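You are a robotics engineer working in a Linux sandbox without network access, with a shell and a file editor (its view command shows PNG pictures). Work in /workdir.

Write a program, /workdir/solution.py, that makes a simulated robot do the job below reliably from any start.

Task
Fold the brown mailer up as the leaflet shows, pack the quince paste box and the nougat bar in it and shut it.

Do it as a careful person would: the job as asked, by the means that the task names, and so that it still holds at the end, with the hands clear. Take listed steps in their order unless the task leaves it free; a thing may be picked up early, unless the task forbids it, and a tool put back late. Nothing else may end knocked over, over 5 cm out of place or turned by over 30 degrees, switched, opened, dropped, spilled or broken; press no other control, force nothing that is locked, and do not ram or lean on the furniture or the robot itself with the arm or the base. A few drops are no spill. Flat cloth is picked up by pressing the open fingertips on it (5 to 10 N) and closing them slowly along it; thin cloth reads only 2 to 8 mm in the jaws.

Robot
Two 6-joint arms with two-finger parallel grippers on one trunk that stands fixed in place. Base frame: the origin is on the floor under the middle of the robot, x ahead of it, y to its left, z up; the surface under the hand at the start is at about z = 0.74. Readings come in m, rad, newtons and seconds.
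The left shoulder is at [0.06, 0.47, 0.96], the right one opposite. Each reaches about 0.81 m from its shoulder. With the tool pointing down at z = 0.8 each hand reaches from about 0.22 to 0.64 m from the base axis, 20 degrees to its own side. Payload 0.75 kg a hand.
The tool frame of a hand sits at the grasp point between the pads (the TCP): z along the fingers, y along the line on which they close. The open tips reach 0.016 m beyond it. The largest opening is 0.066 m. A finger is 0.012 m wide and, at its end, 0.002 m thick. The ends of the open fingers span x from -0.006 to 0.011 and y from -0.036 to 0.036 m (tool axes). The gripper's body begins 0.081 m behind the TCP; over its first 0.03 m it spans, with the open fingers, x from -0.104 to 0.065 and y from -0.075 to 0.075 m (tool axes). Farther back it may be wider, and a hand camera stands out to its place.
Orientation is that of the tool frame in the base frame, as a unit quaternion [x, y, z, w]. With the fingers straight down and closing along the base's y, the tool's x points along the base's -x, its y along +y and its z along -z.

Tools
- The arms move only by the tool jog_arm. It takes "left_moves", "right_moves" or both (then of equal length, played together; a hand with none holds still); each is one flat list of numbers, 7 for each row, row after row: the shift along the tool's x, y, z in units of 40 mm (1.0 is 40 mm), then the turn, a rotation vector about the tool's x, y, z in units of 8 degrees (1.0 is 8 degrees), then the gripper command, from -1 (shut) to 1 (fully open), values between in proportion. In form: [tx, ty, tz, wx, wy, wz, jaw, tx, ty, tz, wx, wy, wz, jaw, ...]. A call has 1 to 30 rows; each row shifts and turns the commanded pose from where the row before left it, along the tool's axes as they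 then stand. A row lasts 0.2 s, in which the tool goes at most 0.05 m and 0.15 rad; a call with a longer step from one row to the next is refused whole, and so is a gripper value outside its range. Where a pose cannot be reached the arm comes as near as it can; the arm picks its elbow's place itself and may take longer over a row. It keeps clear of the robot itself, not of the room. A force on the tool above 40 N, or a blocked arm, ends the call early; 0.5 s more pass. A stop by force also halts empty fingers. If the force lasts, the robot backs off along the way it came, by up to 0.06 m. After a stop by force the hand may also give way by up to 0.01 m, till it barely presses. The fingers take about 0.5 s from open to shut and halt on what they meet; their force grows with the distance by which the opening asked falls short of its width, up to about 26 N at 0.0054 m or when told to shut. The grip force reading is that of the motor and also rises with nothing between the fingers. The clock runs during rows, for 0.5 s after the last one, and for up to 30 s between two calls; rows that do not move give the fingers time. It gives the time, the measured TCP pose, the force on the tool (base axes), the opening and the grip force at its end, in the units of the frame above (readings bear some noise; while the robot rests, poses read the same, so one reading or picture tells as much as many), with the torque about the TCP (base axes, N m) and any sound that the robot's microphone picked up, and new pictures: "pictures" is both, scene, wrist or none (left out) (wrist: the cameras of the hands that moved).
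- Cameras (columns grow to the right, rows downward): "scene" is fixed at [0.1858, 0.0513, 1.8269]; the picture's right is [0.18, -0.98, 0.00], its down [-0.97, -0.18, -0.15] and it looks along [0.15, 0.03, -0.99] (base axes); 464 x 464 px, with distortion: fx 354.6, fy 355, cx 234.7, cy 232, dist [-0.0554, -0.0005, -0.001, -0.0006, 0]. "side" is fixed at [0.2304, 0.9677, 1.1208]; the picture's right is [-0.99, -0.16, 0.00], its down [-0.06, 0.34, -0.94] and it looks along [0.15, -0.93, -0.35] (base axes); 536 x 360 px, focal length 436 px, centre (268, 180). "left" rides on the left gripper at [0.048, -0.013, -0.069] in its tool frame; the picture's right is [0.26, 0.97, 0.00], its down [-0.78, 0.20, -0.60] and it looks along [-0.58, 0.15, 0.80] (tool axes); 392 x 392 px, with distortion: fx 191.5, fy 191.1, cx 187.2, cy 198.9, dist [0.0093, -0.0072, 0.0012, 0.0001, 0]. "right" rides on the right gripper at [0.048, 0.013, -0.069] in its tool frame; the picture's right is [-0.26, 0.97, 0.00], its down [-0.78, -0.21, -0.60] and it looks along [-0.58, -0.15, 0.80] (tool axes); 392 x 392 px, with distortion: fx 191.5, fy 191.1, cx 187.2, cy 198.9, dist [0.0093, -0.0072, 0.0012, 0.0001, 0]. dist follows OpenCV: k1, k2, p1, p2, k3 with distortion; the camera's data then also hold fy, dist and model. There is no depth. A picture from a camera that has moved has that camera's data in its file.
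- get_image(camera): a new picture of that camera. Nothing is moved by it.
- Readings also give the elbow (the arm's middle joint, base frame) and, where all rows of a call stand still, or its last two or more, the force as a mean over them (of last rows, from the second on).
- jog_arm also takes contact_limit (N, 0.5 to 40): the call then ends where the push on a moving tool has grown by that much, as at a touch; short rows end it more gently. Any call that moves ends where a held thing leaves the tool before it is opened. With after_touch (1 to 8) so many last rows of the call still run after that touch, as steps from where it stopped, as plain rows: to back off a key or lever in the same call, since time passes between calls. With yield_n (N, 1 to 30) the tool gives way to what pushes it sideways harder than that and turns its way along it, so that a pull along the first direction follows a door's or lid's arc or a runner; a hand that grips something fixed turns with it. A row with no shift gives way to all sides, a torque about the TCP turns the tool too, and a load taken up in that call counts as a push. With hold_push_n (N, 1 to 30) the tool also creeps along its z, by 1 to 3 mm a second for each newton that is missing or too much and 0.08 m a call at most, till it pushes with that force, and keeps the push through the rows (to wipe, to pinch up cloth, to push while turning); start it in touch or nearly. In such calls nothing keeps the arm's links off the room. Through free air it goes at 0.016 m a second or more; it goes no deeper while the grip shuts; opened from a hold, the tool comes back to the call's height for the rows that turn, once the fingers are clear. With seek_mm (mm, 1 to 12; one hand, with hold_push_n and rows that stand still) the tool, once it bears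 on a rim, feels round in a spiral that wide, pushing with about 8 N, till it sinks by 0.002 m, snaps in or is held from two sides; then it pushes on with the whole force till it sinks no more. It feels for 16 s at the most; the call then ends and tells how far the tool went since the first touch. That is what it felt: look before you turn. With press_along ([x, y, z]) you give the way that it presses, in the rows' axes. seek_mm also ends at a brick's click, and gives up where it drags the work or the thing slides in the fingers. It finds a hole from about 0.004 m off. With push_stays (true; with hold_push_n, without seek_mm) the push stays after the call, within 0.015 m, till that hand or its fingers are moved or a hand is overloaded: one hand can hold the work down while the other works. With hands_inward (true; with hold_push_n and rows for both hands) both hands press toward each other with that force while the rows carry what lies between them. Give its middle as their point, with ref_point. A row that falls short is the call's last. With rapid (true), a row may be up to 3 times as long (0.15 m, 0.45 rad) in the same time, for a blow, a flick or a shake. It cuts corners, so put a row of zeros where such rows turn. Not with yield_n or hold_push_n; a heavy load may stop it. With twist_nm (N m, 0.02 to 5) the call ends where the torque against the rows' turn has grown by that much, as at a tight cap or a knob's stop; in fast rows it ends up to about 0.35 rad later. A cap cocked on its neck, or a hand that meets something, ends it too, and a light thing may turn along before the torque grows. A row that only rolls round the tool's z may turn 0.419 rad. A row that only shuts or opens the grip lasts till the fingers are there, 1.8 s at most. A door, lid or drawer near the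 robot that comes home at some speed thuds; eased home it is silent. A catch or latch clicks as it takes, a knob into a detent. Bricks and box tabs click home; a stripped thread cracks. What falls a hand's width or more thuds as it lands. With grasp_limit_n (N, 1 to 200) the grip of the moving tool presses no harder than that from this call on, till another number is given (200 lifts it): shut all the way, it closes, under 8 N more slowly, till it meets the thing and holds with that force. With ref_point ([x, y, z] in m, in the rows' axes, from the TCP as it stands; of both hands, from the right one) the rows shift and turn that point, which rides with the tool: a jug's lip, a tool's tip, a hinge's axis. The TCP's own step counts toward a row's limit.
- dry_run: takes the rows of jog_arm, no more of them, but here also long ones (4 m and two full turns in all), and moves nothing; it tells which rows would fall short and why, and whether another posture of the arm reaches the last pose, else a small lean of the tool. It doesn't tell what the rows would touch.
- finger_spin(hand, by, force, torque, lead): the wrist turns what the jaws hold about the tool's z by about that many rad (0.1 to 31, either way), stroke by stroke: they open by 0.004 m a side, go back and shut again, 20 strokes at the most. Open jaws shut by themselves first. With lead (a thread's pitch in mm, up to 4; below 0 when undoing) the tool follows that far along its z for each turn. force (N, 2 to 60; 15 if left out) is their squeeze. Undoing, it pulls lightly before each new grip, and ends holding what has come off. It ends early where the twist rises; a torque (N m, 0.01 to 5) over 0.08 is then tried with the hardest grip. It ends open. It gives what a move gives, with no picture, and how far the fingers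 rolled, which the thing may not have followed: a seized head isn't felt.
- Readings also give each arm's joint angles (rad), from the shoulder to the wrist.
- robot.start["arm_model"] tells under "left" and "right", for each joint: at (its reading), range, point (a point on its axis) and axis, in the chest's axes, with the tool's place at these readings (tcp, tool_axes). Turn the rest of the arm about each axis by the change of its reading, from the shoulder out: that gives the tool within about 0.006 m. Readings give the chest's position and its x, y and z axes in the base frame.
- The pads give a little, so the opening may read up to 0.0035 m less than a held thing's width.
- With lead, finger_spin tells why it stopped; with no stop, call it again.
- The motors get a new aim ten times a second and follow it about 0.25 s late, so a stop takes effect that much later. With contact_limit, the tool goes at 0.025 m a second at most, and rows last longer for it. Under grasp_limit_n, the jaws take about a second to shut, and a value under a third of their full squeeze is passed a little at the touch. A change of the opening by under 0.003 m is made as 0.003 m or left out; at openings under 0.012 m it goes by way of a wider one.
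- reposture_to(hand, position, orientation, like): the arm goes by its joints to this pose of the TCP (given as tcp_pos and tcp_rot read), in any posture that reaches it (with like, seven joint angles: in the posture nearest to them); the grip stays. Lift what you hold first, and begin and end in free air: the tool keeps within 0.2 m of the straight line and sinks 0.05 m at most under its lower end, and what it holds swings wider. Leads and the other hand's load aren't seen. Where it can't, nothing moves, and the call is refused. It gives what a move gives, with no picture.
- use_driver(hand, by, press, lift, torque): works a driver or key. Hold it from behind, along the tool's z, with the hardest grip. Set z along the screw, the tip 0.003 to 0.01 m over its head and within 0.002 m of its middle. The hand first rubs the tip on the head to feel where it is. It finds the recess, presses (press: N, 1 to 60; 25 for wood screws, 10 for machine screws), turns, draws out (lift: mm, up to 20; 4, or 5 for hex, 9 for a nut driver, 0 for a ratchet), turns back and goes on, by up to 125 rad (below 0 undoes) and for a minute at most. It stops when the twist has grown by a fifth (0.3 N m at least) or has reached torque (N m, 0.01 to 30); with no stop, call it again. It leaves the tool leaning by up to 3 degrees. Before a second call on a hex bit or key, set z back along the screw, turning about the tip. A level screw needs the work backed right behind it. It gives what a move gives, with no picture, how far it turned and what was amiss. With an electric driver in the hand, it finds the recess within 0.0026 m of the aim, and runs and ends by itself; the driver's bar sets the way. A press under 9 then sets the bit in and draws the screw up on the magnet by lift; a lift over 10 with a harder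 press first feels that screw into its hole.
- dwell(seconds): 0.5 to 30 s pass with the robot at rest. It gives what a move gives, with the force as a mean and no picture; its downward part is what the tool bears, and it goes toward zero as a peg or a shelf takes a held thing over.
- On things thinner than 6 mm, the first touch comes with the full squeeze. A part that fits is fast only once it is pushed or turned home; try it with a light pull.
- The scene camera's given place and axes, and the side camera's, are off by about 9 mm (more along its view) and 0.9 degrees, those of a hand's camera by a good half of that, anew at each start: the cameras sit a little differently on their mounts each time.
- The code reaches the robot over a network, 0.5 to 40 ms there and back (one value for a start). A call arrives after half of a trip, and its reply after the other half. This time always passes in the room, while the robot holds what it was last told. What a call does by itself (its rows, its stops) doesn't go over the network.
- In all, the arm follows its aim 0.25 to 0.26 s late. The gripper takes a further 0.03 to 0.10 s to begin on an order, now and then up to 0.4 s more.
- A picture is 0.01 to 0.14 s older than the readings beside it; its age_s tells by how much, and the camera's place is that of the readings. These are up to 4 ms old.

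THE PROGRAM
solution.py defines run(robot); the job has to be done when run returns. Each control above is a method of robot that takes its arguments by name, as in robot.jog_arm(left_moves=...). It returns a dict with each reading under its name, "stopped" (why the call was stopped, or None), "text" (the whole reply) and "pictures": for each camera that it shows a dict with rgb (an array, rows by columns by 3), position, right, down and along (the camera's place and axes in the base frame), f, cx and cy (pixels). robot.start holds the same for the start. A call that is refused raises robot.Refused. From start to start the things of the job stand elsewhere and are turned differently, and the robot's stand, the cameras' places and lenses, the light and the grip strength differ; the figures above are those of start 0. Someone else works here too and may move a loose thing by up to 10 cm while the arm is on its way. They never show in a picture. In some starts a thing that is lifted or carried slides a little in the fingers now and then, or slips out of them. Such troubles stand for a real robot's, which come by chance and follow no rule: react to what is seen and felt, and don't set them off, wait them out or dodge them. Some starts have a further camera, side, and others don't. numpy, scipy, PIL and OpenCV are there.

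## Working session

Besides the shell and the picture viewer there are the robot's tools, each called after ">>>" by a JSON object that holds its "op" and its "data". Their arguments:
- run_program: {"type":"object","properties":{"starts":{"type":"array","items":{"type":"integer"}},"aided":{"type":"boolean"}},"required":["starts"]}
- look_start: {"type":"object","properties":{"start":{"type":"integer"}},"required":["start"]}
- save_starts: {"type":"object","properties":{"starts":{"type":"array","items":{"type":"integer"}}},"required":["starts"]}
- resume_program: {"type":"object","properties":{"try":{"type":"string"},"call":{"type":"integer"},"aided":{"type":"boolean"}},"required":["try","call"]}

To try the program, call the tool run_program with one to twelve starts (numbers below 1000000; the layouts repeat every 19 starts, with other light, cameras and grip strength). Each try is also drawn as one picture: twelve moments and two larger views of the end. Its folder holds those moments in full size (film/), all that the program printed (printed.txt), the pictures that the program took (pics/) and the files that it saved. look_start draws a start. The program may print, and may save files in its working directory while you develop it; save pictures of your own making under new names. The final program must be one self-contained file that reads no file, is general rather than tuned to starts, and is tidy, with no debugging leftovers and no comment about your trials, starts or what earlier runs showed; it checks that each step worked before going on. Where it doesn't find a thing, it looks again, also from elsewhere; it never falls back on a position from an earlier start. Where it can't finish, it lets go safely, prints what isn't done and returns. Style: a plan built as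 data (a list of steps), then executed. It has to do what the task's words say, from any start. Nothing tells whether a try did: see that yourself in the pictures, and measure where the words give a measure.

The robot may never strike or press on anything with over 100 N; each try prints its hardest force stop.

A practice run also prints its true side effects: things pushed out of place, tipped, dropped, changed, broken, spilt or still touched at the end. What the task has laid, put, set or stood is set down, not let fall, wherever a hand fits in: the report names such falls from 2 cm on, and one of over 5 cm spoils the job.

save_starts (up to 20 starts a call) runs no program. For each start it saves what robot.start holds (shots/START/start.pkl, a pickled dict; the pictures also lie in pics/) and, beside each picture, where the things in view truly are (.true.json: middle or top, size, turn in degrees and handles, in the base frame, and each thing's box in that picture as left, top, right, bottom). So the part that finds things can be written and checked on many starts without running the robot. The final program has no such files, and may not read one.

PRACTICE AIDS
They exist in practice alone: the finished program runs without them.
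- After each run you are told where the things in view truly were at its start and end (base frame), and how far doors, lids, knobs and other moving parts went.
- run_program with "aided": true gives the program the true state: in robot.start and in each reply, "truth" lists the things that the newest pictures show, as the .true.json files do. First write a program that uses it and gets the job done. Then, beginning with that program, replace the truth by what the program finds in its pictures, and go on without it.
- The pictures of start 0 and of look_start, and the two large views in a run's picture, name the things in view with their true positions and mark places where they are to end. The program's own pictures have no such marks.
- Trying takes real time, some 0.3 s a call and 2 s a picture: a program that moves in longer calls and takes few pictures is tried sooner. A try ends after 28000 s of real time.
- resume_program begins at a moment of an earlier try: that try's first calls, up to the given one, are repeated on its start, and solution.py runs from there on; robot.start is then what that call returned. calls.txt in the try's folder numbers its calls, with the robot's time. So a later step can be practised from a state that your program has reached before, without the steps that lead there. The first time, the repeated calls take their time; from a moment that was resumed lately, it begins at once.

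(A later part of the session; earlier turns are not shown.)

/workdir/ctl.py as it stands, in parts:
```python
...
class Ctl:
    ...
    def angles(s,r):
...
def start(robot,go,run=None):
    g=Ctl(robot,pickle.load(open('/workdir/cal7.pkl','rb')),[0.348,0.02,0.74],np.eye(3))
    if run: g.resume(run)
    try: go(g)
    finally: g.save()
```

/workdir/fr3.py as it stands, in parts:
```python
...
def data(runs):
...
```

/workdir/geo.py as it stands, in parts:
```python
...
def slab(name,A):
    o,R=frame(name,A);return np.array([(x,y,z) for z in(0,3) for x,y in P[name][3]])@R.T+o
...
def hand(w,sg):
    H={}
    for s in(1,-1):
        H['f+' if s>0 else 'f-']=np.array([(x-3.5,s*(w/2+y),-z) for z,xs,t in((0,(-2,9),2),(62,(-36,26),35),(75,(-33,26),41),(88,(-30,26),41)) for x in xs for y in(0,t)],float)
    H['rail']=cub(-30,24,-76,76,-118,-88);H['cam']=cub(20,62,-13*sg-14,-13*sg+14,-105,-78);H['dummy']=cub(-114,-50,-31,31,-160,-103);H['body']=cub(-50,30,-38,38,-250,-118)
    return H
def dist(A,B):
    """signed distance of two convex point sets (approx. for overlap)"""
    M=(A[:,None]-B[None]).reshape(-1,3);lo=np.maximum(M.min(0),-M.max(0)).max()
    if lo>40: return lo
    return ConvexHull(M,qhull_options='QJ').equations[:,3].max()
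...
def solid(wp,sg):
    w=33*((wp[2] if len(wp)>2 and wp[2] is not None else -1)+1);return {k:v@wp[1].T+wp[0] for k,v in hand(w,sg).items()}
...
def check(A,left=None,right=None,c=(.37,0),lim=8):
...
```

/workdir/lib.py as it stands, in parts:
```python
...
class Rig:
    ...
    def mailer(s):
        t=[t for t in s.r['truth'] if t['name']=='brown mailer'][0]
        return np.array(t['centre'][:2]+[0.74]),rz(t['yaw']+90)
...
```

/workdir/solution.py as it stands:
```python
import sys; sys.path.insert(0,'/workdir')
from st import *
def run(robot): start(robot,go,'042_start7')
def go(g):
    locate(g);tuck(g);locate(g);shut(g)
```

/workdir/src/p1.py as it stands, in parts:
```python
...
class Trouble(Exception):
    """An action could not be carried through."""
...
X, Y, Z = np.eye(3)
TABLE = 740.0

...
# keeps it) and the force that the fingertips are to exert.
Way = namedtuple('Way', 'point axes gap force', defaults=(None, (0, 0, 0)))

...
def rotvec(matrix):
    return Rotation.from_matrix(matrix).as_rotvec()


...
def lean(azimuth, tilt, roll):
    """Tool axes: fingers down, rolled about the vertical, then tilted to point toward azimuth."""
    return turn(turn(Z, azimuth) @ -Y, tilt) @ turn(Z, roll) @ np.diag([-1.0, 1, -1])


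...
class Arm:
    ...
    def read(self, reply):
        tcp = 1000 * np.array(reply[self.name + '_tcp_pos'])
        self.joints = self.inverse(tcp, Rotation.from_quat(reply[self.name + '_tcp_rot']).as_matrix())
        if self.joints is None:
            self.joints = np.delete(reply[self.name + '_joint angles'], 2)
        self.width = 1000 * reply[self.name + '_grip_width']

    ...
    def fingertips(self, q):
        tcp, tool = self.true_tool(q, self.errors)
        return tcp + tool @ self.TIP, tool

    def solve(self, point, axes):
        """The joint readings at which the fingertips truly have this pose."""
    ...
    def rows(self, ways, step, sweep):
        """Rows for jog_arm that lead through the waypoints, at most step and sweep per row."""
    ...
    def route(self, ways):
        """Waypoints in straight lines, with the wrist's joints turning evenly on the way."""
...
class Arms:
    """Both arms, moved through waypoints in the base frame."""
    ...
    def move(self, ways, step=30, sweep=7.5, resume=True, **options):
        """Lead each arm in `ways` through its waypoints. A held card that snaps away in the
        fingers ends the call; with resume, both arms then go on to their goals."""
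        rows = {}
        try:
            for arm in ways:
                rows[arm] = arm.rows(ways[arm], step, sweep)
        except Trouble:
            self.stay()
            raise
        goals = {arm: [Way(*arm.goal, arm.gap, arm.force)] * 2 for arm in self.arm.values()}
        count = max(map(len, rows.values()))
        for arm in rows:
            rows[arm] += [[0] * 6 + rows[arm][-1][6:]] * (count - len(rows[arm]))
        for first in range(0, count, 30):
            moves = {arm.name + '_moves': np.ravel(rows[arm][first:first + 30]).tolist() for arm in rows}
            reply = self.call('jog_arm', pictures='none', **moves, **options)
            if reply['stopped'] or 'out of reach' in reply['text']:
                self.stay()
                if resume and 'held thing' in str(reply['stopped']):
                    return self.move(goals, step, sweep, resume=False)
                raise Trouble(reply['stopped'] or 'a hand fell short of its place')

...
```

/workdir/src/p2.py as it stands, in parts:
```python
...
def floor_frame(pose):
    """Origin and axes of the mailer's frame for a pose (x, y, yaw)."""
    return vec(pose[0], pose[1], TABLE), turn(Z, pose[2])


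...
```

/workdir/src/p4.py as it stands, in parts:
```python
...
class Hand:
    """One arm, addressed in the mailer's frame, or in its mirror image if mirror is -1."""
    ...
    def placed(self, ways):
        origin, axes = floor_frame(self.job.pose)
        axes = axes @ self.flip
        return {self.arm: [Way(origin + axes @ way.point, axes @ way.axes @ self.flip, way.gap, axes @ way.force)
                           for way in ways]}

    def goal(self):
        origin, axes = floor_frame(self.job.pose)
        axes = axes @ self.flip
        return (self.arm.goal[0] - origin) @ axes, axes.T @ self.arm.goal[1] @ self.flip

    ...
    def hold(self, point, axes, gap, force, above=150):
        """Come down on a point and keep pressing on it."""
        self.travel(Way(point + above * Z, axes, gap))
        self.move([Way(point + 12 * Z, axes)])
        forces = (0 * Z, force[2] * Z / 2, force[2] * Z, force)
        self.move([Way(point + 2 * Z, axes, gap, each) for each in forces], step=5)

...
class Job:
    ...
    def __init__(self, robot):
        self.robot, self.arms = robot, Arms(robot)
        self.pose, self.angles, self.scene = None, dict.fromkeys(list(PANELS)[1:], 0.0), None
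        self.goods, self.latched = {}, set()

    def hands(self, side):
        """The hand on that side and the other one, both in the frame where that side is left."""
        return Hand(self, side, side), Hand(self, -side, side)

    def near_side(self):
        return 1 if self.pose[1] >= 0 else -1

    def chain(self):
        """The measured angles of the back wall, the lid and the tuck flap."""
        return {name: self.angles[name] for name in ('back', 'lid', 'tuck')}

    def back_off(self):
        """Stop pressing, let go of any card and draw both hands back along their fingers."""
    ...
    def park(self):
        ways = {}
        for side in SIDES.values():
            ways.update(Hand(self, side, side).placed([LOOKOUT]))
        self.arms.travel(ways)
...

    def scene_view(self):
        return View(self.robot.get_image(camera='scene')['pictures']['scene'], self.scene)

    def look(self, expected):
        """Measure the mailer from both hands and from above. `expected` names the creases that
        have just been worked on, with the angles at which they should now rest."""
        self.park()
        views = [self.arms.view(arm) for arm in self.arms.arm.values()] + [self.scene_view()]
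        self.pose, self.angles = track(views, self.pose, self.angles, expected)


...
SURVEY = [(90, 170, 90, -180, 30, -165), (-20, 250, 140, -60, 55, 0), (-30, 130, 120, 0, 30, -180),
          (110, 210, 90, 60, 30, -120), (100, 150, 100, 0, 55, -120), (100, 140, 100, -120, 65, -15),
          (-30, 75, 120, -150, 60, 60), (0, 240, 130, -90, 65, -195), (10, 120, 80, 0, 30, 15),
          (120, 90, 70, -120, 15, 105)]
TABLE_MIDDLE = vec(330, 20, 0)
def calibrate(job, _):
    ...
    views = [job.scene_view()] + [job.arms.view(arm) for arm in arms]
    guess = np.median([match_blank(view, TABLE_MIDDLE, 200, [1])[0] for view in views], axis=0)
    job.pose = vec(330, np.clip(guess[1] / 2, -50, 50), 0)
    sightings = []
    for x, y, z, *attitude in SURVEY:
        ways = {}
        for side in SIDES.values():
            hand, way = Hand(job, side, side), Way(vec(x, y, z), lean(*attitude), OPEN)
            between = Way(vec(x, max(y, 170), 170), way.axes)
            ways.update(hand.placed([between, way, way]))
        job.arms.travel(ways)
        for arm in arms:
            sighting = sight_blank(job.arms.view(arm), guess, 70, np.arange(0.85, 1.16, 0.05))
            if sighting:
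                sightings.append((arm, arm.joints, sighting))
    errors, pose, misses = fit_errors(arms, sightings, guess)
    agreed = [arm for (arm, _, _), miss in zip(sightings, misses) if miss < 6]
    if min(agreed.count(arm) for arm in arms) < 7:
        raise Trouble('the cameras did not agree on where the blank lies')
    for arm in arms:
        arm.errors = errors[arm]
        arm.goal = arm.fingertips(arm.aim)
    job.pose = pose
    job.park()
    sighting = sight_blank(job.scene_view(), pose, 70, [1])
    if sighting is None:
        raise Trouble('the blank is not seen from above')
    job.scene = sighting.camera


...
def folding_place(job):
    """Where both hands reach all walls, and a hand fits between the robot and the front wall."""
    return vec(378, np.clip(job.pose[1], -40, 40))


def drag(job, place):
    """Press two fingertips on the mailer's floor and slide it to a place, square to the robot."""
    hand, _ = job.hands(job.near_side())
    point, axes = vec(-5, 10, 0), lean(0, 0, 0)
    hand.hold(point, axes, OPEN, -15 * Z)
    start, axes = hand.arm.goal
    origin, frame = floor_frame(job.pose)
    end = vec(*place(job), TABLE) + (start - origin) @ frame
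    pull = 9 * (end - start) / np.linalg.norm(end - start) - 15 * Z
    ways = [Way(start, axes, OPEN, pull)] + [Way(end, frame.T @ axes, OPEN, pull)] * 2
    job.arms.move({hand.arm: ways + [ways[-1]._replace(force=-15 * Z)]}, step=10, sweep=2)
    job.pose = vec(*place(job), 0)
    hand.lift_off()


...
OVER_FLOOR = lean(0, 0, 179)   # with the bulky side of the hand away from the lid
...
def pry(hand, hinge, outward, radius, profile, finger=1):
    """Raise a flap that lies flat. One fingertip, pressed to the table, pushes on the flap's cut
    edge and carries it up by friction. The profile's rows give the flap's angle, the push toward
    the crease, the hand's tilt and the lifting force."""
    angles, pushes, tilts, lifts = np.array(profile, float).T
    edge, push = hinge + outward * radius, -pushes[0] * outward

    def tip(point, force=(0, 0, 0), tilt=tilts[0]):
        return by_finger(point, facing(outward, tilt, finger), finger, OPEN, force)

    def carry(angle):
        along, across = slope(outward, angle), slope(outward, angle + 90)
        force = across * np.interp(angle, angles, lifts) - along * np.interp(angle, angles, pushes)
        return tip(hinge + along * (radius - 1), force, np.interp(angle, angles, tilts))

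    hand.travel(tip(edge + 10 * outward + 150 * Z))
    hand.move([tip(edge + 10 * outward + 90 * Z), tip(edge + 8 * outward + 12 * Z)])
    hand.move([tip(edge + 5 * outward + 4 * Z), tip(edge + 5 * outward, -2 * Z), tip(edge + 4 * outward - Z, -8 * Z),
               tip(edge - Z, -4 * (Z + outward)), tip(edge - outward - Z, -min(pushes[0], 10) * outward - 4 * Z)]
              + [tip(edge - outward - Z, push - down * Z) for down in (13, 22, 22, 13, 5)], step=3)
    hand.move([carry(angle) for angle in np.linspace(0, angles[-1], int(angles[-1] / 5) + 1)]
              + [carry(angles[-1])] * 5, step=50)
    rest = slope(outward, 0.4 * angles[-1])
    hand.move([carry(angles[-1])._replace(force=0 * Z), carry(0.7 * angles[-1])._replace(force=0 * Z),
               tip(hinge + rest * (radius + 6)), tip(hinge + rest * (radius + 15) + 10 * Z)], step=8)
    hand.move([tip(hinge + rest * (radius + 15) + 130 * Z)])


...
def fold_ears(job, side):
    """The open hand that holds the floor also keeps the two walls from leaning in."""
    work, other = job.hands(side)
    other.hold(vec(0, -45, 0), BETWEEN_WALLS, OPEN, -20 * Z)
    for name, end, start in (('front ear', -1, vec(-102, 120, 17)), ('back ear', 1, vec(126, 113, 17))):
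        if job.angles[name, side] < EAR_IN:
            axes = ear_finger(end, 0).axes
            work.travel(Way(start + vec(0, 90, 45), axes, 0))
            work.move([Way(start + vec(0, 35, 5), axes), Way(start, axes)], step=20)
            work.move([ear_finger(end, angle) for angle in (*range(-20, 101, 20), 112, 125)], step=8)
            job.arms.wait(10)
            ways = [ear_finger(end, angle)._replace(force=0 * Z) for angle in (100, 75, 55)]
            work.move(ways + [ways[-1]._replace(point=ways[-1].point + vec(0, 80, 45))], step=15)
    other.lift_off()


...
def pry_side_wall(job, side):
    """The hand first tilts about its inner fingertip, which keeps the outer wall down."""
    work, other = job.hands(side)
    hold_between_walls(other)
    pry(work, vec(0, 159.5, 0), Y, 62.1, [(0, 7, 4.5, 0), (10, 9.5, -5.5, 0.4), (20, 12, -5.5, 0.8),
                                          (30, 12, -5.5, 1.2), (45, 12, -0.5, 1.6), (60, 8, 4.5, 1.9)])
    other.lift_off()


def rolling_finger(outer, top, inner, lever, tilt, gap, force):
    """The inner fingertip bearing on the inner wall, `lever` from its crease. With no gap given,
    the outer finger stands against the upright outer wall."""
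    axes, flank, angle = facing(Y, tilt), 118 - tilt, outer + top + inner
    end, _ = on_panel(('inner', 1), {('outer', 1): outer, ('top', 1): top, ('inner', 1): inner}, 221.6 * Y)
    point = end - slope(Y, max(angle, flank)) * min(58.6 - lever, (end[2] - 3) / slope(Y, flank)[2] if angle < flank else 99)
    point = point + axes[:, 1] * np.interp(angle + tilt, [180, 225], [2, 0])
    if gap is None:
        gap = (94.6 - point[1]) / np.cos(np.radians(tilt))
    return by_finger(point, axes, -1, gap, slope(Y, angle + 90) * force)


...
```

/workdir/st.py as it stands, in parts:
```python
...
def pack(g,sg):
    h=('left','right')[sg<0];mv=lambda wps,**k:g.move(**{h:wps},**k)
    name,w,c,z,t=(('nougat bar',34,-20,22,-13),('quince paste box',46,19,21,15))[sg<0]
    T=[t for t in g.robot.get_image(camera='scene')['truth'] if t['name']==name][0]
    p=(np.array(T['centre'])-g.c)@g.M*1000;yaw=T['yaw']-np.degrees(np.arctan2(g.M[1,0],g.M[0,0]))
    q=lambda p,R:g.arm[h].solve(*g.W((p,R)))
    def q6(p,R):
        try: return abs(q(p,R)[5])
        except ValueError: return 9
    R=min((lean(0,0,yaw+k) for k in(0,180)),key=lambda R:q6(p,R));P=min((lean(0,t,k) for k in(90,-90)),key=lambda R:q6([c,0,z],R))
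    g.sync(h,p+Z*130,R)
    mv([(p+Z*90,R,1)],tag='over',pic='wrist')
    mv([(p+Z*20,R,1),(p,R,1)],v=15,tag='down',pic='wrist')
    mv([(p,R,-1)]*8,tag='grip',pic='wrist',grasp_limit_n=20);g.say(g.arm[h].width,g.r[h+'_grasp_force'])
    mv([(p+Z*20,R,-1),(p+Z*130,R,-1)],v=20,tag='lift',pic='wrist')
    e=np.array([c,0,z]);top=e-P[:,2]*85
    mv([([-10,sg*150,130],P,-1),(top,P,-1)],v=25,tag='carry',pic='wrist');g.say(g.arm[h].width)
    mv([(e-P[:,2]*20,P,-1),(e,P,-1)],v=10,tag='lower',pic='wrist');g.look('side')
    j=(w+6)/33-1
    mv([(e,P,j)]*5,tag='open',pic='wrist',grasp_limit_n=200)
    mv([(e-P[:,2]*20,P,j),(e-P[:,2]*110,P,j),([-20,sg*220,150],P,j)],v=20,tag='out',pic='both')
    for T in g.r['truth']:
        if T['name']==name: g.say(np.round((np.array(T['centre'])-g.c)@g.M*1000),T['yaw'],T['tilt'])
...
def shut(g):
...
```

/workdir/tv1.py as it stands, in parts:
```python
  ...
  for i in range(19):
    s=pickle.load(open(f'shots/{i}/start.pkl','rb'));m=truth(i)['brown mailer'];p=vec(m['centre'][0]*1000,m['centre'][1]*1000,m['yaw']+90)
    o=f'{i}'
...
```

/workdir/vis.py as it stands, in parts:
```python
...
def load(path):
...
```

```bash
cd /workdir/src && cat > p3.py <<'E'
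def track(views, pose, angles, expected):
    return pose, {**angles, **expected}


def measure_good(view, good):
    return None


E
cat > p5.py <<'E'
# ---------------------------------------------------------------------------------------------
# Actions: the goods

# size: length, width, height. side: where it lies at first. slot: its x in the mailer, and the
# hand's tilt as it is set down there.
Good = namedtuple('Good', 'name size side slot tilt')
QUINCE = Good('quince paste box', (110, 46, 19), -1, 19, 15)
NOUGAT = Good('nougat bar', (125, 34, 18), 1, -20, -13)

# Where a good lies, in the base frame: its middle, the direction of its length, its size as it lies.
Place = namedtuple('Place', 'middle yaw size')


def grip_axes(arm, point, yaw, tilt=0):
    """Of the two ways to grip across a direction, the one that twists the wrist least."""
    def twist(axes):
        try:
            return abs(arm.solve(point, axes)[5])
        except Trouble:
            return np.inf
    return min((lean(0, tilt, yaw + half) for half in (0, 180)), key=twist)


def find_good(job, good):
    """Look for a good where it was last seen, then from other places. Returns the arm that saw it."""
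    x, y, _ = job.pose
    spots = [vec(360, y + good.side * 380), vec(360, y + good.side * 220), vec(x, y), vec(470, y + good.side * 300),
             vec(290, y + good.side * 300), vec(360, y + good.side * 540), vec(360, y - good.side * 300)]
    if good in job.goods:
        spots.insert(0, job.goods.pop(good).middle[:2])
    for spot in spots:
        arm = job.arms.arm[good.side if good.side * (spot[1] - y) > -60 else -good.side]
        way = Way(vec(*spot, TABLE + 230), lean(0, 0, 0), OPEN)
        try:
            job.arms.travel({arm: [way, way]})
        except Trouble:
            continue
        place = job.measure(arm, good)
        if place:
            job.goods[good] = place
            return arm
        job.park()
    raise Trouble(f'the {good.name} is nowhere to be seen')


def take(job, good):
    """Grip a good across its width. It is measured again on the way down, in case it was moved."""
    arm = find_good(job, good)
    for height in (130, 50, 50, 50):
        place = job.goods[good]
        axes = grip_axes(arm, place.middle, place.yaw)
        job.arms.travel({arm: [Way(place.middle + height * Z, axes, OPEN)] * 2})
        now = job.measure(arm, good)
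        if now is None:
            raise Trouble(f'the {good.name} is no longer there')
        job.goods[good] = now
        if height == 50 and np.linalg.norm(now.middle - place.middle) < 6:
            break
    axes = grip_axes(arm, now.middle, now.yaw)
    job.arms.travel({arm: [Way(now.middle + 45 * Z, axes)]})
    job.arms.move({arm: [Way(now.middle, axes)]}, step=12)
    job.arms.move({arm: [Way(now.middle, axes, 0)] * 8}, resume=False, grasp_limit_n=20)
    if abs(arm.width - now.size[1]) > 5:
        job.arms.move({arm: [Way(now.middle, axes, OPEN)] * 4}, grasp_limit_n=200)
        raise Trouble(f'the {good.name} is not in the fingers')
    return arm


def put(job, arm, gap):
    """Open the fingers and draw them out."""
    point, axes = arm.goal
    job.arms.move({arm: [Way(point, axes, gap)] * 5}, grasp_limit_n=200)
    job.arms.move({arm: [Way(point - back * axes[:, 2], axes) for back in (20, 130)]}, step=20)


def crowding(job, good):
    """How far a good reaches into the room that the hands need beside the mailer."""
    middle, yaw, size = job.goods[good]
    half = (size[0] * abs(np.sin(np.radians(yaw))) + size[1] * abs(np.cos(np.radians(yaw)))) / 2
    return 292 + half - good.side * (middle[1] - folding_place(job)[1])


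def make_room(job, good):
    find_good(job, good)
    if crowding(job, good) > 0:
        arm = take(job, good)
        point, axes = arm.goal
        shift = good.side * (crowding(job, good) + 25) * Y
        job.arms.move({arm: [Way(point + each, axes) for each in (8 * Z, shift + 8 * Z, shift + Z)]},
                      step=15, resume=False)
        put(job, arm, OPEN)
        job.goods[good] = job.goods[good]._replace(middle=point + shift)
        find_good(job, good)


def has_room(job, good):
    return good in job.goods and crowding(job, good) <= 0


def pack(job, good):
    """Lay a good along the front or back wall, with the hand leaning away from that wall."""
    if good in job.goods and is_packed(job, good):
        return
    arm = take(job, good)
    point, axes = arm.goal
    size = job.goods[good].size
    origin, frame = floor_frame(job.pose)
    slot = origin + frame @ vec(good.slot, 0, 12 + size[2] / 2)
    laid = frame @ grip_axes(arm, slot, 90, good.tilt)
    over = slot - 85 * laid[:, 2]
    beside = origin + frame @ vec(-10, arm.side * 160, 115)
    job.arms.move({arm: [Way(vec(*point[:2], max(point[2] + 25, TABLE + 110)), axes)]}, step=20, resume=False)
    job.arms.move({arm: arm.route([Way(beside, laid), Way(over, laid)])}, step=25, resume=False)
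    if abs(arm.width - size[1]) > 5:
        raise Trouble(f'the {good.name} has slipped out of the fingers')
    job.arms.move({arm: [Way(slot, laid)]}, step=12, resume=False)
    put(job, arm, size[1] + 6)
    job.goods[good] = Place(slot, job.pose[2] + 90, size)
    find_good(job, good)


def is_packed(job, good):
    if good not in job.goods:
        return False
    origin, frame = floor_frame(job.pose)
    x, y, z = (job.goods[good].middle - origin) @ frame
    return abs(x) < 42 and abs(y) < 40 and z < 42


# ---------------------------------------------------------------------------------------------
# The plan

EAR_IN, UPRIGHT, TRIES = 70, 87, 4
LEFT, RIGHT = 1, -1

# action and done are called with the job and the subject. rests gives the angles at which the
# creases that the action works on should come to rest.
Step = namedtuple('Step', 'name action subject rests done needed', defaults=(True,))


def crease(name, side):
    return name if name in PANELS else (name, side)


def reaches(least):
    """A test that the named creases are bent by at least so many degrees."""
    return lambda job, side: all(job.angles[crease(name, side)] >= angle for name, angle in least.items())


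def lies_at(job, place):
    return abs(job.pose[:2] - place(job)).max() < 9 and abs(job.pose[2]) < 5


def flap_raised(job, side):
    return sum(job.angles[name, side] for name in ('outer', 'top', 'inner')) >= 17


def wall_locked(job, side):
    return side in job.latched and abs(job.angles['outer', side] - 90) < 8


def near(job):
    return job.lead


def far(job):
    return -job.lead


PLAN = [
    Step('find the flat mailer', calibrate, None, {}, lambda job, _: job.scene is not None),
    Step('make room on the right', make_room, QUINCE, {}, has_room),
    Step('make room on the left', make_room, NOUGAT, {}, has_room),
    Step('slide the mailer within reach', drag, flat_place, {}, lies_at),
    Step('raise a wing', pry_wing, near, {'wing': 10}, reaches({'wing': 6})),
    Step('lift the back wall', lift_back_wall, near, {'back': 47, 'lid': 0, 'wing': 10}, reaches({'back': 32})),
    Step('slide the mailer to its place', drag, folding_place, {}, lies_at),
    Step('raise the front wall', pry_front_wall, near, {'front': 29}, reaches({'front': 21})),
    Step('fold the front wall up', fold_front_wall, near, {'front': 89, 'front ears': 0}, reaches({'front': 82})),
    Step('fold the back wall up', fold_back_wall, far, {'back': 90, 'lid': -48, 'back ears': -20},
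         reaches({'back': 84})),
    *[Step('fold the ears in', fold_ears, side, {'front ear': 80, 'back ear': 80},
           reaches({'front ear': EAR_IN, 'back ear': EAR_IN})) for side in (LEFT, RIGHT)],
    Step('set the walls upright', square_walls, near, {'front': 89, 'back': 91},
         reaches({'front': UPRIGHT, 'back': UPRIGHT}), needed=False),
    *[step for side in (LEFT, RIGHT) for step in (
        Step('raise a side wall', pry_side_wall, side, {'outer': 0, 'top': 1, 'inner': 24}, flap_raised),
        Step('roll a side wall in', roll_side_wall, side,
             {'outer': 90, 'top': 90, 'inner': 90, 'front ear': 90, 'back ear': 90}, wall_locked))],
    *[Step('fold a wing in', fold_wing, side, {'wing': 92}, reaches({'wing': 86})) for side in (LEFT, RIGHT)],
    Step('pack the quince paste box', pack, QUINCE, {}, is_packed),
    Step('pack the nougat bar', pack, NOUGAT, {}, is_packed),
    Step('fold the tuck flap', crease_tuck, near, {'lid': 12, 'tuck': 49}, reaches({'lid': -5, 'tuck': 40})),
    Step('shut the lid', shut_lid, near, {'lid': 91, 'tuck': 88}, reaches({'lid': 86})),
]


def carry_out(job, step):
    """Repeat a step's action till its test is passed. Returns whether it was."""
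    subject = step.subject(job) if step.subject in (near, far) else step.subject
    expected = {}
    for name, angle in step.rests.items():
        sides = (LEFT, RIGHT) if name.endswith('ears') else (subject,)
        expected.update({crease(name.rstrip('s'), side): angle for side in sides})
    for _ in range(TRIES if step.needed else 2):
        if step.done(job, subject):
            return True
        try:
            step.action(job, subject)
        except Trouble as trouble:
            print(f'{step.name}: {trouble}')
            job.back_off()
        if job.scene is not None:
            job.look(expected)
    return step.done(job, subject)


def run(robot):
    job = Job(robot)
    for index, step in enumerate(PLAN):
        try:
            done = carry_out(job, step)
        except Trouble as trouble:
            print(f'{step.name}: {trouble}')
            job.back_off()
            done = False
        if step.needed and not done:
            print('Not done: ' + '; '.join(each.name for each in PLAN[index:]))
            return
    print('The mailer is folded, packed and shut.')
E
python - <<'E'
s=open('p4.py').read()
s=s.replace("self.goods, self.latched = {}, set()","self.goods, self.latched, self.lead = {}, set(), 1")
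s=s.replace("    job.pose = pose\n    job.park()","    job.pose = pose\n    job.lead = job.near_side()\n    job.park()")
s=s.replace("    def look(self, expected):","    def measure(self, arm, good):\n        return measure_good(self.arms.view(arm), good)\n\n    def look(self, expected):")
open('p4.py','w').write(s)
E
cat > dev.py <<'E'


# ======================================================================= development only
import pickle, time, traceback
np.set_printoptions(precision=1, suppress=True, linewidth=200)
NM = {'front wall': 'front', 'back wall': 'back', 'lid': 'lid', 'tuck flap': 'tuck'}
for _s, _n in ((1, 'left'), (-1, 'right')):
    for _a, _b in (('front ear', 'front ear'), ('back ear', 'back ear'), ('lid wing', 'wing'), ('outer wall', 'outer'), ('wall top', 'top'), ('inner wall', 'inner')):
        NM[f'{_n} {_a}'] = (_b, _s)
def short(k): return k[0].upper() if isinstance(k, str) else ''.join(w[0] for w in k[0].split()) + 'LR'[k[1] < 0]
def show(A): return ' '.join(f'{short(k)}={v:.0f}' for k, v in A.items() if abs(v) > 1.5)
class Spy:
    def __init__(s, robot):
        s.robot, s.start, s.Refused, s.n, s.T, s.A, s.P = robot, robot.start, robot.Refused, 0, {}, {}, None
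        s.out = open('out.txt', 'w'); s.job = None; s.pics = []; s.data = []; s.moves = []; s.clock = 0; s.eat(s.start); s.lastA = {}
    def eat(s, r):
        s.clock = r.get('clock', s.clock)
        for t in r.get('truth', []):
            s.T[t['name']] = t
            if t['name'] == 'brown mailer': s.P = vec(t['centre'][0] * 1000, t['centre'][1] * 1000, (t['yaw'] + 180) % 180 - 90)
            elif 'now' in t: s.A[NM[t['name'][13:]]] = t['now']
    def say(s, *a): print(*a, file=s.out, flush=True)
    def __getattr__(s, name):
        def f(**k):
            r = getattr(s.robot, name)(**k); s.n += 1; s.eat(r)
            if name == 'get_image': s.pics.append(r['pictures'][k['camera']])
            elif s.job:
                t = f'  {s.n} {s.clock:.0f}s {name[:3]}'
                for a in s.job.arms.arm.values():
                    if a.name + '_moves' in k or k.get('hand') == a.name:
                        a.read(r); p = a.fingertips(a.joints)[0]; o, M = floor_frame(s.job.pose)
                        t += f" {a.name[0].upper()}{np.round((p - o) @ M).astype(int).tolist()} e{np.round((p - a.goal[0]) @ M, 1).tolist()} F{np.linalg.norm(r[a.name + '_contact_force']):.0f} w{a.width:.0f}".replace(', ', ',')
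                        s.moves.append((s.n, a.name, a.aim, a.joints, a.trend, a.force))
                if r.get('stopped'): t += ' STOP ' + r['stopped'][:90]
                if r.get('heard'): t += ' HEARD ' + r['heard']
                if 'out of reach' in r['text']: t += ' OUT OF REACH'
                ch = {k_: v for k_, v in s.A.items() if abs(v - s.lastA.get(k_, 0)) > 1.9}; s.lastA.update(ch)
                if s.P is not None and abs(s.P - s.job.pose).max() > 1.9: t += f' dP{np.round(s.P - s.job.pose).astype(int).tolist()}'
                s.say(t, '|', ' '.join(f'{short(k_)}={v:.0f}' for k_, v in ch.items()))
            return r
        return f
_View, _track, _measure, _fit, _carry, _Job, _run = View, track, measure_good, fit_errors, carry_out, Job, run
class View(_View):
    def __init__(s, picture, pose=None): _View.__init__(s, picture, pose); s.raw = ({k: v for k, v in picture.items()}, pose)
def track(views, pose, angles, expected):
    t = time.process_time()
    est = _track(views, pose, angles, expected) if OPT['track'] else None
    true = (SPY.P.copy(), {**angles, **SPY.A}) if SPY.P is not None else None
    SPY.data.append(('look', SPY.step, [v.raw for v in views], pose.copy(), dict(angles), expected, true, est))
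    if true: SPY.say('TRUE', true[0], show(true[1]))
    if est: SPY.say('SEEN', est[0], show(est[1]), f'{time.process_time() - t:.0f}s')
    return est if est and not (true and OPT['truth']) else true
def measure_good(view, good, *more):
    est = _measure(view, good, *more) if OPT['goods'] else None
    t = SPY.T.get(good.name); true = t and Place(1000 * np.array(t['centre']), t['yaw'], good.size)
    SPY.data.append(('good', SPY.step, view.raw, tuple(good), true and tuple(true), est and tuple(est), more))
    SPY.say('GOOD', good.name[:3], true and (true.middle, true.yaw), est and (est.middle, round(est.yaw), est.size))
    return est if OPT['goods'] and not (true and OPT['truth']) else true
def fit_errors(arms, sightings, guess):
    e, p, m = _fit(arms, sightings, guess)
    SPY.say('CAL', p, 'true', SPY.P, 'misses', m)
    for a in arms: SPY.say('  ', a.name, sum(x[0] is a for x in sightings), e[a] / Arm.ERROR_SPREAD)
    SPY.data.append(('cal', [(a.name, q, tuple(s)) for a, q, s in sightings], guess, SPY.pics[:], SPY.P))
    if SPY.P is not None and OPT['anchor']:
        o0, M0 = floor_frame(p); o1, M1 = floor_frame(SPY.P); Q = M1 @ M0.T
        for a in arms:
            foot = a.shoulder - 160 * Z
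            e[a][12:15] = o1 + Q @ (foot + e[a][12:15] - o0) - foot; e[a][15:] = rotvec(Q @ cv2.Rodrigues(e[a][15:])[0])
        p = SPY.P.copy()
    return e, p, m
def state(job):
    return dict(n=SPY.n, A=SPY.A, P=SPY.P, T=SPY.T, arm={k: dict(a.__dict__) for k, a in job.arms.arm.items()}, goods={tuple(k): tuple(v) for k, v in job.goods.items()},
                job={k: v for k, v in job.__dict__.items() if k not in ('robot', 'arms', 'goods')})
def carry_out(job, step):
    i = PLAN.index(step); SPY.step = (i, step.name)
    if i < SPY.first or i > OPT.get('last', 99): return True
    SPY.states[i] = pickle.dumps(state(job)); SPY.say(f'STEP {i} {step.name} call {SPY.n} t={SPY.clock:.0f}')
    ok = _carry(job, step)
    if not ok: SPY.say('FAILED', step.name)
    return ok
class Job(_Job):
    def __init__(s, robot):
        _Job.__init__(s, robot) if not OPT.get('resume') else s.restore(robot)
        SPY.job = s
    def restore(s, robot):
        name, i = OPT['resume']; S = pickle.loads(pickle.load(open(f'/workdir/runs/{name}/states.pkl', 'rb'))[i])
        s.robot = robot; s.arms = Arms.__new__(Arms); s.arms.robot = robot; s.arms.heard = ''; s.arms.arm = {}
        for k, d in S['arm'].items(): s.arms.arm[k] = Arm.__new__(Arm); s.arms.arm[k].__dict__.update(d)
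        s.__dict__.update(S['job']); s.goods = {Good(*k): Place(*v) for k, v in S['goods'].items()}
        SPY.first, SPY.n = i, S['n']
        if 'truth' in robot.start: SPY.A, SPY.P, SPY.T = {**S['A'], **SPY.A}, S['P'], S['T']
def run(robot):
    global SPY, print
    SPY = Spy(robot); SPY.states, SPY.first, SPY.step = {}, 0, None
    import builtins
    def print(*a, **k):
        builtins.print(*a, **k)
        if 'file' not in k: SPY.say('PRINT', *a)
    try: _run(SPY)
    except Exception: SPY.say(traceback.format_exc()); builtins.print('CRASH')
    finally:
        SPY.say('END', SPY.n, SPY.clock, time.process_time())
        pickle.dump(SPY.states, open('states.pkl', 'wb')); pickle.dump((SPY.data, SPY.moves), open('data.pkl', 'wb'))
E
cd .. && cat > mk.sh <<'E'
# mk.sh "OPT dict args"  -> dev build;  mk.sh final -> clean build
if [ "$1" = final ]; then cat src/p[1-5].py > solution.py; else
(cat src/p[1-5].py src/dev.py; echo "OPT = dict(track=1, goods=1, truth=0, anchor=1); OPT.update($1)") > solution.py; fi
python -m py_compile solution.py
E
df -h /workdir | tail -1
cat > fake.py <<'E'
"""kinematic stand-in: checks reach and clearance of the travels"""
import sys,pickle,geo
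exec(''.join(open(f'/workdir/src/p{i}.py').read() for i in range(1,6)).replace('print(','say('))
GN={k:(k if isinstance(k,str) else {'front ear':'fear','back ear':'bear'}.get(k[0],k[0])+'LR'[k[1]<0]) for k in PANELS}
def say(*a): print('   !!',*a)
class R:
    Refused=KeyError;start=pickle.load(open('/workdir/shots/7/start.pkl','rb'))
class FA(Arms):
    def __init__(s,r): Arms.__init__(s,r);s.t=0;s.seg=[];s.trav=0;s.calls=0
    def call(s,*a,**k): s.t+=k.get('seconds',1)
    def travel(s,w): s.trav=1;Arms.travel(s,w);s.trav=0
    def view(s,a): return None
    def move(s,ways,step=30,sweep=7.5,**k):
        P={}
        for a,w in ways.items():
            qs=[];cf=a.command_for;a.command_for=lambda q,f,t:(qs.append(q),cf(q,f,t))[1]
            try: n=len(a.rows(w,step,sweep))
            finally: del a.command_for
            P[a]=qs;a.joints=a.aim
            if k.get('grasp_limit_n')==20: a.width=J.last.size[1]
        n=max(map(len,P.values()));s.t+=.2*n+.5;s.calls+=1;s.heard='click'
        for i in range(n): s.seg.append((s.trav,J.pose.copy(),{a:(P[a][min(i,len(P[a])-1)] if a in P else a.aim,a.gap,a in P) for a in s.arm.values()}))
def audit(name,A0,A1,lim=10):
    w={};reach=0;mar=9;seg=J.arms.seg;J.arms.seg=[]
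    for i,(trav,pose,Q) in enumerate(seg):
        H={};o,M=floor_frame(pose)
        for a,(q,gap,mv) in Q.items():
            p,Rr=a.fingertips(q);H[a.name[0]]=(geo.solid((p,Rr,gap/33-1),a.side),mv)
            reach=max(reach,np.linalg.norm(a.chain(q)[0][4]-a.shoulder));mar=min(mar,(q-a.LIMITS[0]).min(),(a.LIMITS[1]-q).min(),q[4])
        if i%2: continue
        W={'deck':geo.cub(-200,180,-700,700,773,834),'leaf':np.array([(594+d+t,y,740+d) for d in(0,230) for y in(-300,300) for t in(0,99)],float)}
        if trav:
            A={GN[k]:v for k,v in (A0 if i<len(seg)*.45 else A1).items()};W.update({k:geo.slab(k,A)@M.T+o for k in geo.P});W['goods']=geo.cub(200,520,-700,700,700,759)
        for h,(S,mv) in H.items():
            if mv:
                for k,v in S.items():
                    for n,b in W.items():
                        d=geo.dist(v,b)
                        if d<w.get(h+k+'/'+n,(lim,))[0]: w[h+k+'/'+n]=(round(d),round(i/len(seg),2))
        d=min((geo.dist(a,b),k+'|'+n) for k,a in H['l'][0].items() for n,b in H['r'][0].items())
        if d[0]<w.get('hands',(15,))[0]: w['hands']=(round(d[0]),d[1],round(i/len(seg),2))
    if w or reach>585 or mar<.15 or V: print(f'{name:32s} t={J.arms.t:.0f} reach {reach:.0f} margin {np.degrees(mar):.0f}',*[f'{k}{v}'.replace(' ','') for k,v in sorted(w.items(),key=lambda x:x[1][0])[:5]])
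V=len(sys.argv)>3
J=Job(R());J.arms=FA(R());x0,y0=float(sys.argv[1]),float(sys.argv[2])
G={QUINCE:Place(vec(x0+40,y0-370,749.5),100,QUINCE.size),NOUGAT:Place(vec(x0+40,y0+400,749),-40,NOUGAT.size)}
def meas(arm,g):
    J.last=G[g]
    if J.arms.arm[g.side].gap==g.size[1]+6 or abs(arm.goal[0][1]-J.pose[1])<50: return Place(vec(*J.pose[:2],752),90,g.size)
    if np.linalg.norm(arm.goal[0][:2]-G[g].middle[:2])>30 and getattr(J,'took',0)==g: G[g]=G[g]._replace(middle=vec(*arm.goal[0][:2],749))
    if arm.goal[0][2]<800: J.took=g
    return G[g]
J.measure=meas
def look(e): J.park();J.angles={**J.angles,**e}
J.look=look
J.pose=TABLE_MIDDLE;J.park();J.pose=vec(330,np.clip(y0/2,-50,50),0)
for x,y,z,*att in SURVEY:
    ways={}
    for side in(1,-1):
        way=Way(vec(x,y,z),lean(*att),OPEN);ways.update(Hand(J,side,side).placed([Way(vec(x,max(y,170),170),way.axes),way,way]))
    J.arms.travel(ways)
J.pose=vec(x0,y0,0);J.park();J.scene=1;J.lead=J.near_side();audit('survey',J.angles,J.angles,45)
for st in PLAN[1:]:
    A0=dict(J.angles)
    if st.action is square_walls: J.angles.update(front=83,back=82)
    if not carry_out(J,st): print('FAIL',st.name)
    audit(st.name,A0,J.angles)
print(J.arms.t,J.arms.calls)
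E
time python fake.py 348 120 v
```

```text
/dev/vda        252G  2.2G   79G   3% /
survey                           t=66 reach 597 margin 9 hands(-25,'dummy|dummy',0.47) rf-/goods(38,0.54) lf+/goods(38,0.55) rdummy/leaf(40,0.92) rbody/leaf(41,0.11)Traceback (most recent call last):
  File "/workdir/fake.py", line 65, in <module>
    if not carry_out(J,st): print('FAIL',st.name)
           ~~~~~~~~~^^^^^^
  File "<string>", line 1267, in carry_out
  File "<string>", line 1142, in make_room
  File "<string>", line 1093, in find_good
  File "/workdir/fake.py", line 11, in travel
    def travel(s,w): s.trav=1;Arms.travel(s,w);s.trav=0
                              ~~~~~~~~~~~^^^^^
  File "<string>", line 256, in travel
  File "/workdir/fake.py", line 17, in move
    try: n=len(a.rows(w,step,sweep))
               ~~~~~~^^^^^^^^^^^^^^
  File "<string>", line 186, in rows
TypeError: unsupported operand type(s) for -: 'tuple' and 'tuple'

real	0m2.162s
user	0m2.074s
sys	0m0.132s
```

```bash
cd /workdir && sed -i 's/defaults=(None, (0, 0, 0)))/defaults=(None, NO_FORCE))/; s/force=(0, 0, 0)/force=NO_FORCE/; s/^TABLE = 740.0/NO_FORCE = np.zeros(3)\nTABLE = 740.0/' src/p1.py src/p4.py && sed -i 's/force=0 \* Z/force=NO_FORCE/g; s/forces = (0 \* Z,/forces = (NO_FORCE,/' src/p4.py && sed -i 's/vec(x, max(y, 170), 170)/vec(x, max(y, 215), 160)/' src/p4.py && sed -i 's/vec(x,max(y,170),170)/vec(x,max(y,215),160)/' fake.py && wc -l src/*.py && time python fake.py 348 120 v
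```

```text
  103 src/dev.py
  277 src/p1.py
  248 src/p2.py
    8 src/p3.py
  526 src/p4.py
  230 src/p5.py
 1392 total
survey                           t=66 reach 584 margin 12 hands(-5,'dummy|dummy',0.47) rf-/goods(38,0.54) lf+/goods(38,0.54) rdummy/leaf(40,0.92) lbody/leaf(41,0.14)
make room on the right           t=95 reach 478 margin 36
make room on the left            t=104 reach 478 margin 52
slide the mailer within reach    t=124 reach 509 margin 27
raise a wing                     t=153 reach 574 margin 10
lift the back wall               t=204 reach 573 margin 10 rf-/lid(-28,0.46) rrail/tuck(-25,0.46) rf-/tuck(-22,0.46) rcam/wingR(-9,0.46) rf+/back(-4,0.46)
slide the mailer to its place    t=224 reach 546 margin 20
raise the front wall             t=259 reach 527 margin 22 hands(6,'f+|rail',0.54)
fold the front wall up           t=307 reach 515 margin 22
fold the back wall up            t=356 reach 542 margin 5
fold the ears in                 t=421 reach 555 margin 18
fold the ears in                 t=486 reach 517 margin 13
set the walls upright            t=527 reach 555 margin 15 hands(2,'dummy|body',0.39) lrail/goods(8,0.55)
raise a side wall                t=565 reach 555 margin 18
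roll a side wall in              t=638 reach 555 margin 18 hands(1,'rail|cam',0.54)
raise a side wall                t=677 reach 495 margin 28
roll a side wall in              t=749 reach 545 margin 19 hands(1,'cam|rail',0.53)
fold a wing in                   t=810 reach 568 margin 15
fold a wing in                   t=872 reach 562 margin 13
FAIL pack the quince paste box
pack the quince paste box        t=1010 reach 586 margin 7
pack the nougat bar              t=1044 reach 589 margin 16
fold the tuck flap               t=1092 reach 503 margin 18
shut the lid                     t=1138 reach 552 margin 19
1138.3000000000006 357
real	0m9.243s
user	0m9.374s
sys	0m0.064s
```

```bash
cd /workdir && sed -i 's/vec(x, max(y, 215), 160)/vec(x, 255, 160)/' src/p4.py && sed -i 's/vec(x,max(y,215),160)/vec(x,255,160)/; s/if J.arms.arm\[g.side\].gap==g.size\[1\]+6 or abs(arm.goal\[0\]\[1\]-J.pose\[1\])<50: return/if abs(arm.goal[0][1]-J.pose[1])<50: return/' fake.py && python fake.py 290 -80 | cut -c1-150; python fake.py 348 5 | cut -c1-150;  python fake.py 348 -54 | cut -c1-150
```

```text
survey                           t=67 reach 578 margin 14 hands(5,'dummy|dummy',0.47) lf+/goods(38,0.55) rf-/goods(38,0.56) lbody/deck(41,0.45) rdummy
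lift the back wall               t=184 reach 562 margin 15 lf+/lid(-35,0.46) lrail/tuck(-29,0.45) lf+/tuck(-18,0.45) lcam/wingL(-14,0.45) lf-/lid(-12,
raise the front wall             t=239 reach 527 margin 22 hands(6,'rail|f-',0.54)
fold the back wall up            t=337 reach 542 margin 5
set the walls upright            t=507 reach 555 margin 15 hands(2,'body|dummy',0.39) rrail/goods(8,0.55)
roll a side wall in              t=618 reach 545 margin 19 hands(1,'rail|cam',0.53)
roll a side wall in              t=729 reach 555 margin 18 hands(1,'cam|rail',0.54)
pack the quince paste box        t=892 reach 592 margin 23
   !! pack the nougat bar: the left hand cannot reach its place
   !! pack the nougat bar: the left hand cannot reach its place
   !! pack the nougat bar: the left hand cannot reach its place
   !! pack the nougat bar: the left hand cannot reach its place
FAIL pack the nougat bar
1076.5 343
survey                           t=64 reach 558 margin 20 hands(-1,'dummy|dummy',0.48) lf+/goods(38,0.56) rf-/goods(38,0.56) rbody/deck(40,0.47) ldumm
lift the back wall               t=180 reach 549 margin 16 rf-/lid(-35,0.47) rrail/tuck(-29,0.45) rf-/tuck(-18,0.45) rcam/wingR(-13,0.45) rf+/lid(-12,
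raise the front wall             t=234 reach 558 margin 17 hands(6,'f+|rail',0.66)
fold the back wall up            t=332 reach 570 margin 7
set the walls upright            t=502 reach 528 margin 13 hands(2,'dummy|body',0.39) lrail/goods(8,0.55)
roll a side wall in              t=613 reach 528 margin 23 hands(1,'rail|cam',0.53)
roll a side wall in              t=724 reach 521 margin 24 hands(1,'cam|rail',0.53)
FAIL pack the quince paste box
   !! pack the nougat bar: the left hand cannot reach its place
   !! pack the nougat bar: the left hand cannot reach its place
   !! pack the nougat bar: the left hand cannot reach its place
   !! pack the nougat bar: the left hand cannot reach its place
FAIL pack the nougat bar
pack the nougat bar              t=1090 reach 601 margin 7 lf+/wingL(-11,0.23) lrail/wingL(-5,0.98)
shut the lid                     t=1184 reach 576 margin 23 rf+/wingR(6,0.11) rf-/wingR(6,0.11)
1184.1999999999998 386
survey                           t=66 reach 571 margin 16 hands(4,'dummy|dummy',0.47) lf+/goods(38,0.56) rf-/goods(38,0.56) ldummy/deck(40,0.68) rdumm
lift the back wall               t=183 reach 573 margin 10 lf+/lid(-28,0.46) lrail/tuck(-25,0.46) lf+/tuck(-22,0.46) lcam/wingL(-9,0.46) lf-/back(-4,0
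raise the front wall             t=238 reach 527 margin 22 hands(6,'rail|f-',0.54)
fold the back wall up            t=336 reach 542 margin 5
set the walls upright            t=506 reach 555 margin 15 hands(2,'body|dummy',0.39) rrail/goods(8,0.55)
roll a side wall in              t=617 reach 545 margin 19 hands(1,'rail|cam',0.53)
roll a side wall in              t=729 reach 555 margin 18 hands(1,'cam|rail',0.54)
pack the quince paste box        t=892 reach 592 margin 23
   !! pack the nougat bar: the left hand cannot reach its place
   !! pack the nougat bar: the left hand cannot reach its place
   !! pack the nougat bar: the left hand cannot reach its place
   !! pack the nougat bar: the left hand cannot reach its place
FAIL pack the nougat bar
1074.7 343
```

```bash
cd /workdir && python - <<'E'
s=open('src/p4.py').read()
s=s.replace("""            between = Way(vec(x, 255, 160), way.axes)
            ways.update(hand.placed([between, way, way]))""","""            aside = vec(50, 240, 150)
            ways.update(hand.placed([Way(aside, hand.goal()[1]), Way(aside, way.axes), way, way]))""")
s=s.replace("""    hand, _ = job.hands(job.near_side())
    point, axes = vec(-5, 10, 0), lean(0, 0, 0)
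    hand.hold(point, axes, OPEN, -15 * Z)""","""    _, hand = job.hands(-job.near_side())
    hand.hold(vec(-5, -5, 0), OVER_FLOOR, OPEN, -15 * Z)""")
s=s.replace('''def drag(job, place):''','''def packing_place(_):
    """Where both hands reach into the mailer while they lean away from its walls."""
    return vec(362, 20)


def drag(job, place):''')
open('src/p4.py','w').write(s)
s=open('src/p5.py').read()
s=s.replace("""    Step('pack the quince""","""    Step('slide the mailer to the middle', drag, packing_place, {}, lies_at),
    Step('pack the quince""")
s=s.replace("crease_tuck, near","crease_tuck, LEFT").replace("shut_lid, near","shut_lid, LEFT").replace("for back in (20, 130)]}, step=20)","for back in (20, 100)]}, step=20)")
open('src/p5.py','w').write(s)
s=open('fake.py').read()
s=s.replace("way=Way(vec(x,y,z),lean(*att),OPEN);ways.update(Hand(J,side,side).placed([Way(vec(x,255,160),way.axes),way,way]))","way=Way(vec(x,y,z),lean(*att),OPEN);h=Hand(J,side,side);a=vec(50,240,150);ways.update(h.placed([Way(a,h.goal()[1]),Way(a,way.axes),way,way]))")
s=s.replace("if abs(arm.goal[0][1]-J.pose[1])<50: return","if abs(arm.goal[0][1]-J.pose[1])<50 and arm.goal[0][2]>900: return")
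open('fake.py','w').write(s)
E
python fake.py 290 -80 | cut -c1-170 | grep -vE "lift the back|side wall|upright"; python fake.py 348 115 | cut -c1-170| grep -vE "lift the back|side wall|upright"
```

```text
survey                           t=75 reach 578 margin 14 lf+/goods(38,0.55) rf-/goods(38,0.55) lbody/leaf(41,0.57) ldummy/deck(41,0.42) rdummy/deck(41,0.42)
raise the front wall             t=241 reach 527 margin 22 hands(6,'rail|f-',0.54)
fold the back wall up            t=338 reach 542 margin 5
slide the mailer to the middle   t=869 reach 585 margin 11
FAIL pack the quince paste box
1130.3000000000004 353
survey                           t=76 reach 584 margin 12 lf+/goods(38,0.55) rf-/goods(38,0.55) lbody/leaf(40,0.51) rdummy/leaf(40,0.92) rdummy/deck(41,0.42)
raise the front wall             t=262 reach 527 margin 22 hands(6,'f+|rail',0.54)
fold the back wall up            t=359 reach 542 margin 5
FAIL pack the quince paste box
1148.3000000000002 363
```

```bash
cd /workdir && python - <<'E'
s=open('src/p5.py').read()
s=s.replace("way = Way(vec(*spot, TABLE + 230), lean(0, 0, 0), OPEN)","way = Way(vec(*spot, TABLE + 200) + arm.side * 60 * Y, lean(-90 * arm.side, 17, 0), OPEN)")
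s=s.replace("vec(360, y + good.side * 380)","vec(370, y + good.side * 380)")
open('src/p5.py','w').write(s)
s=open('fake.py').read()
s=s.replace("abs(arm.goal[0][1]-J.pose[1])<50 and","abs(arm.goal[0][1]-J.pose[1])<80 and").replace(">30 and getattr",">90 and getattr")
open('fake.py','w').write(s)
E
python fake.py 290 -80 | cut -c1-170 | grep -vE "lift the back|side wall|upright"; sh mk.sh "track=0,goods=0,truth=1,last=13"
```

```text
survey                           t=75 reach 578 margin 14 lf+/goods(38,0.55) rf-/goods(38,0.55) lbody/leaf(41,0.57) ldummy/deck(41,0.42) rdummy/deck(41,0.42)
raise the front wall             t=237 reach 527 margin 22 hands(6,'rail|f-',0.54)
fold the back wall up            t=334 reach 542 margin 5
slide the mailer to the middle   t=865 reach 585 margin 11
1028.7999999999988 314
```

```bash
cd /workdir && sh mk.sh "track=0,goods=0,truth=1"
```

```text
(no output)
```

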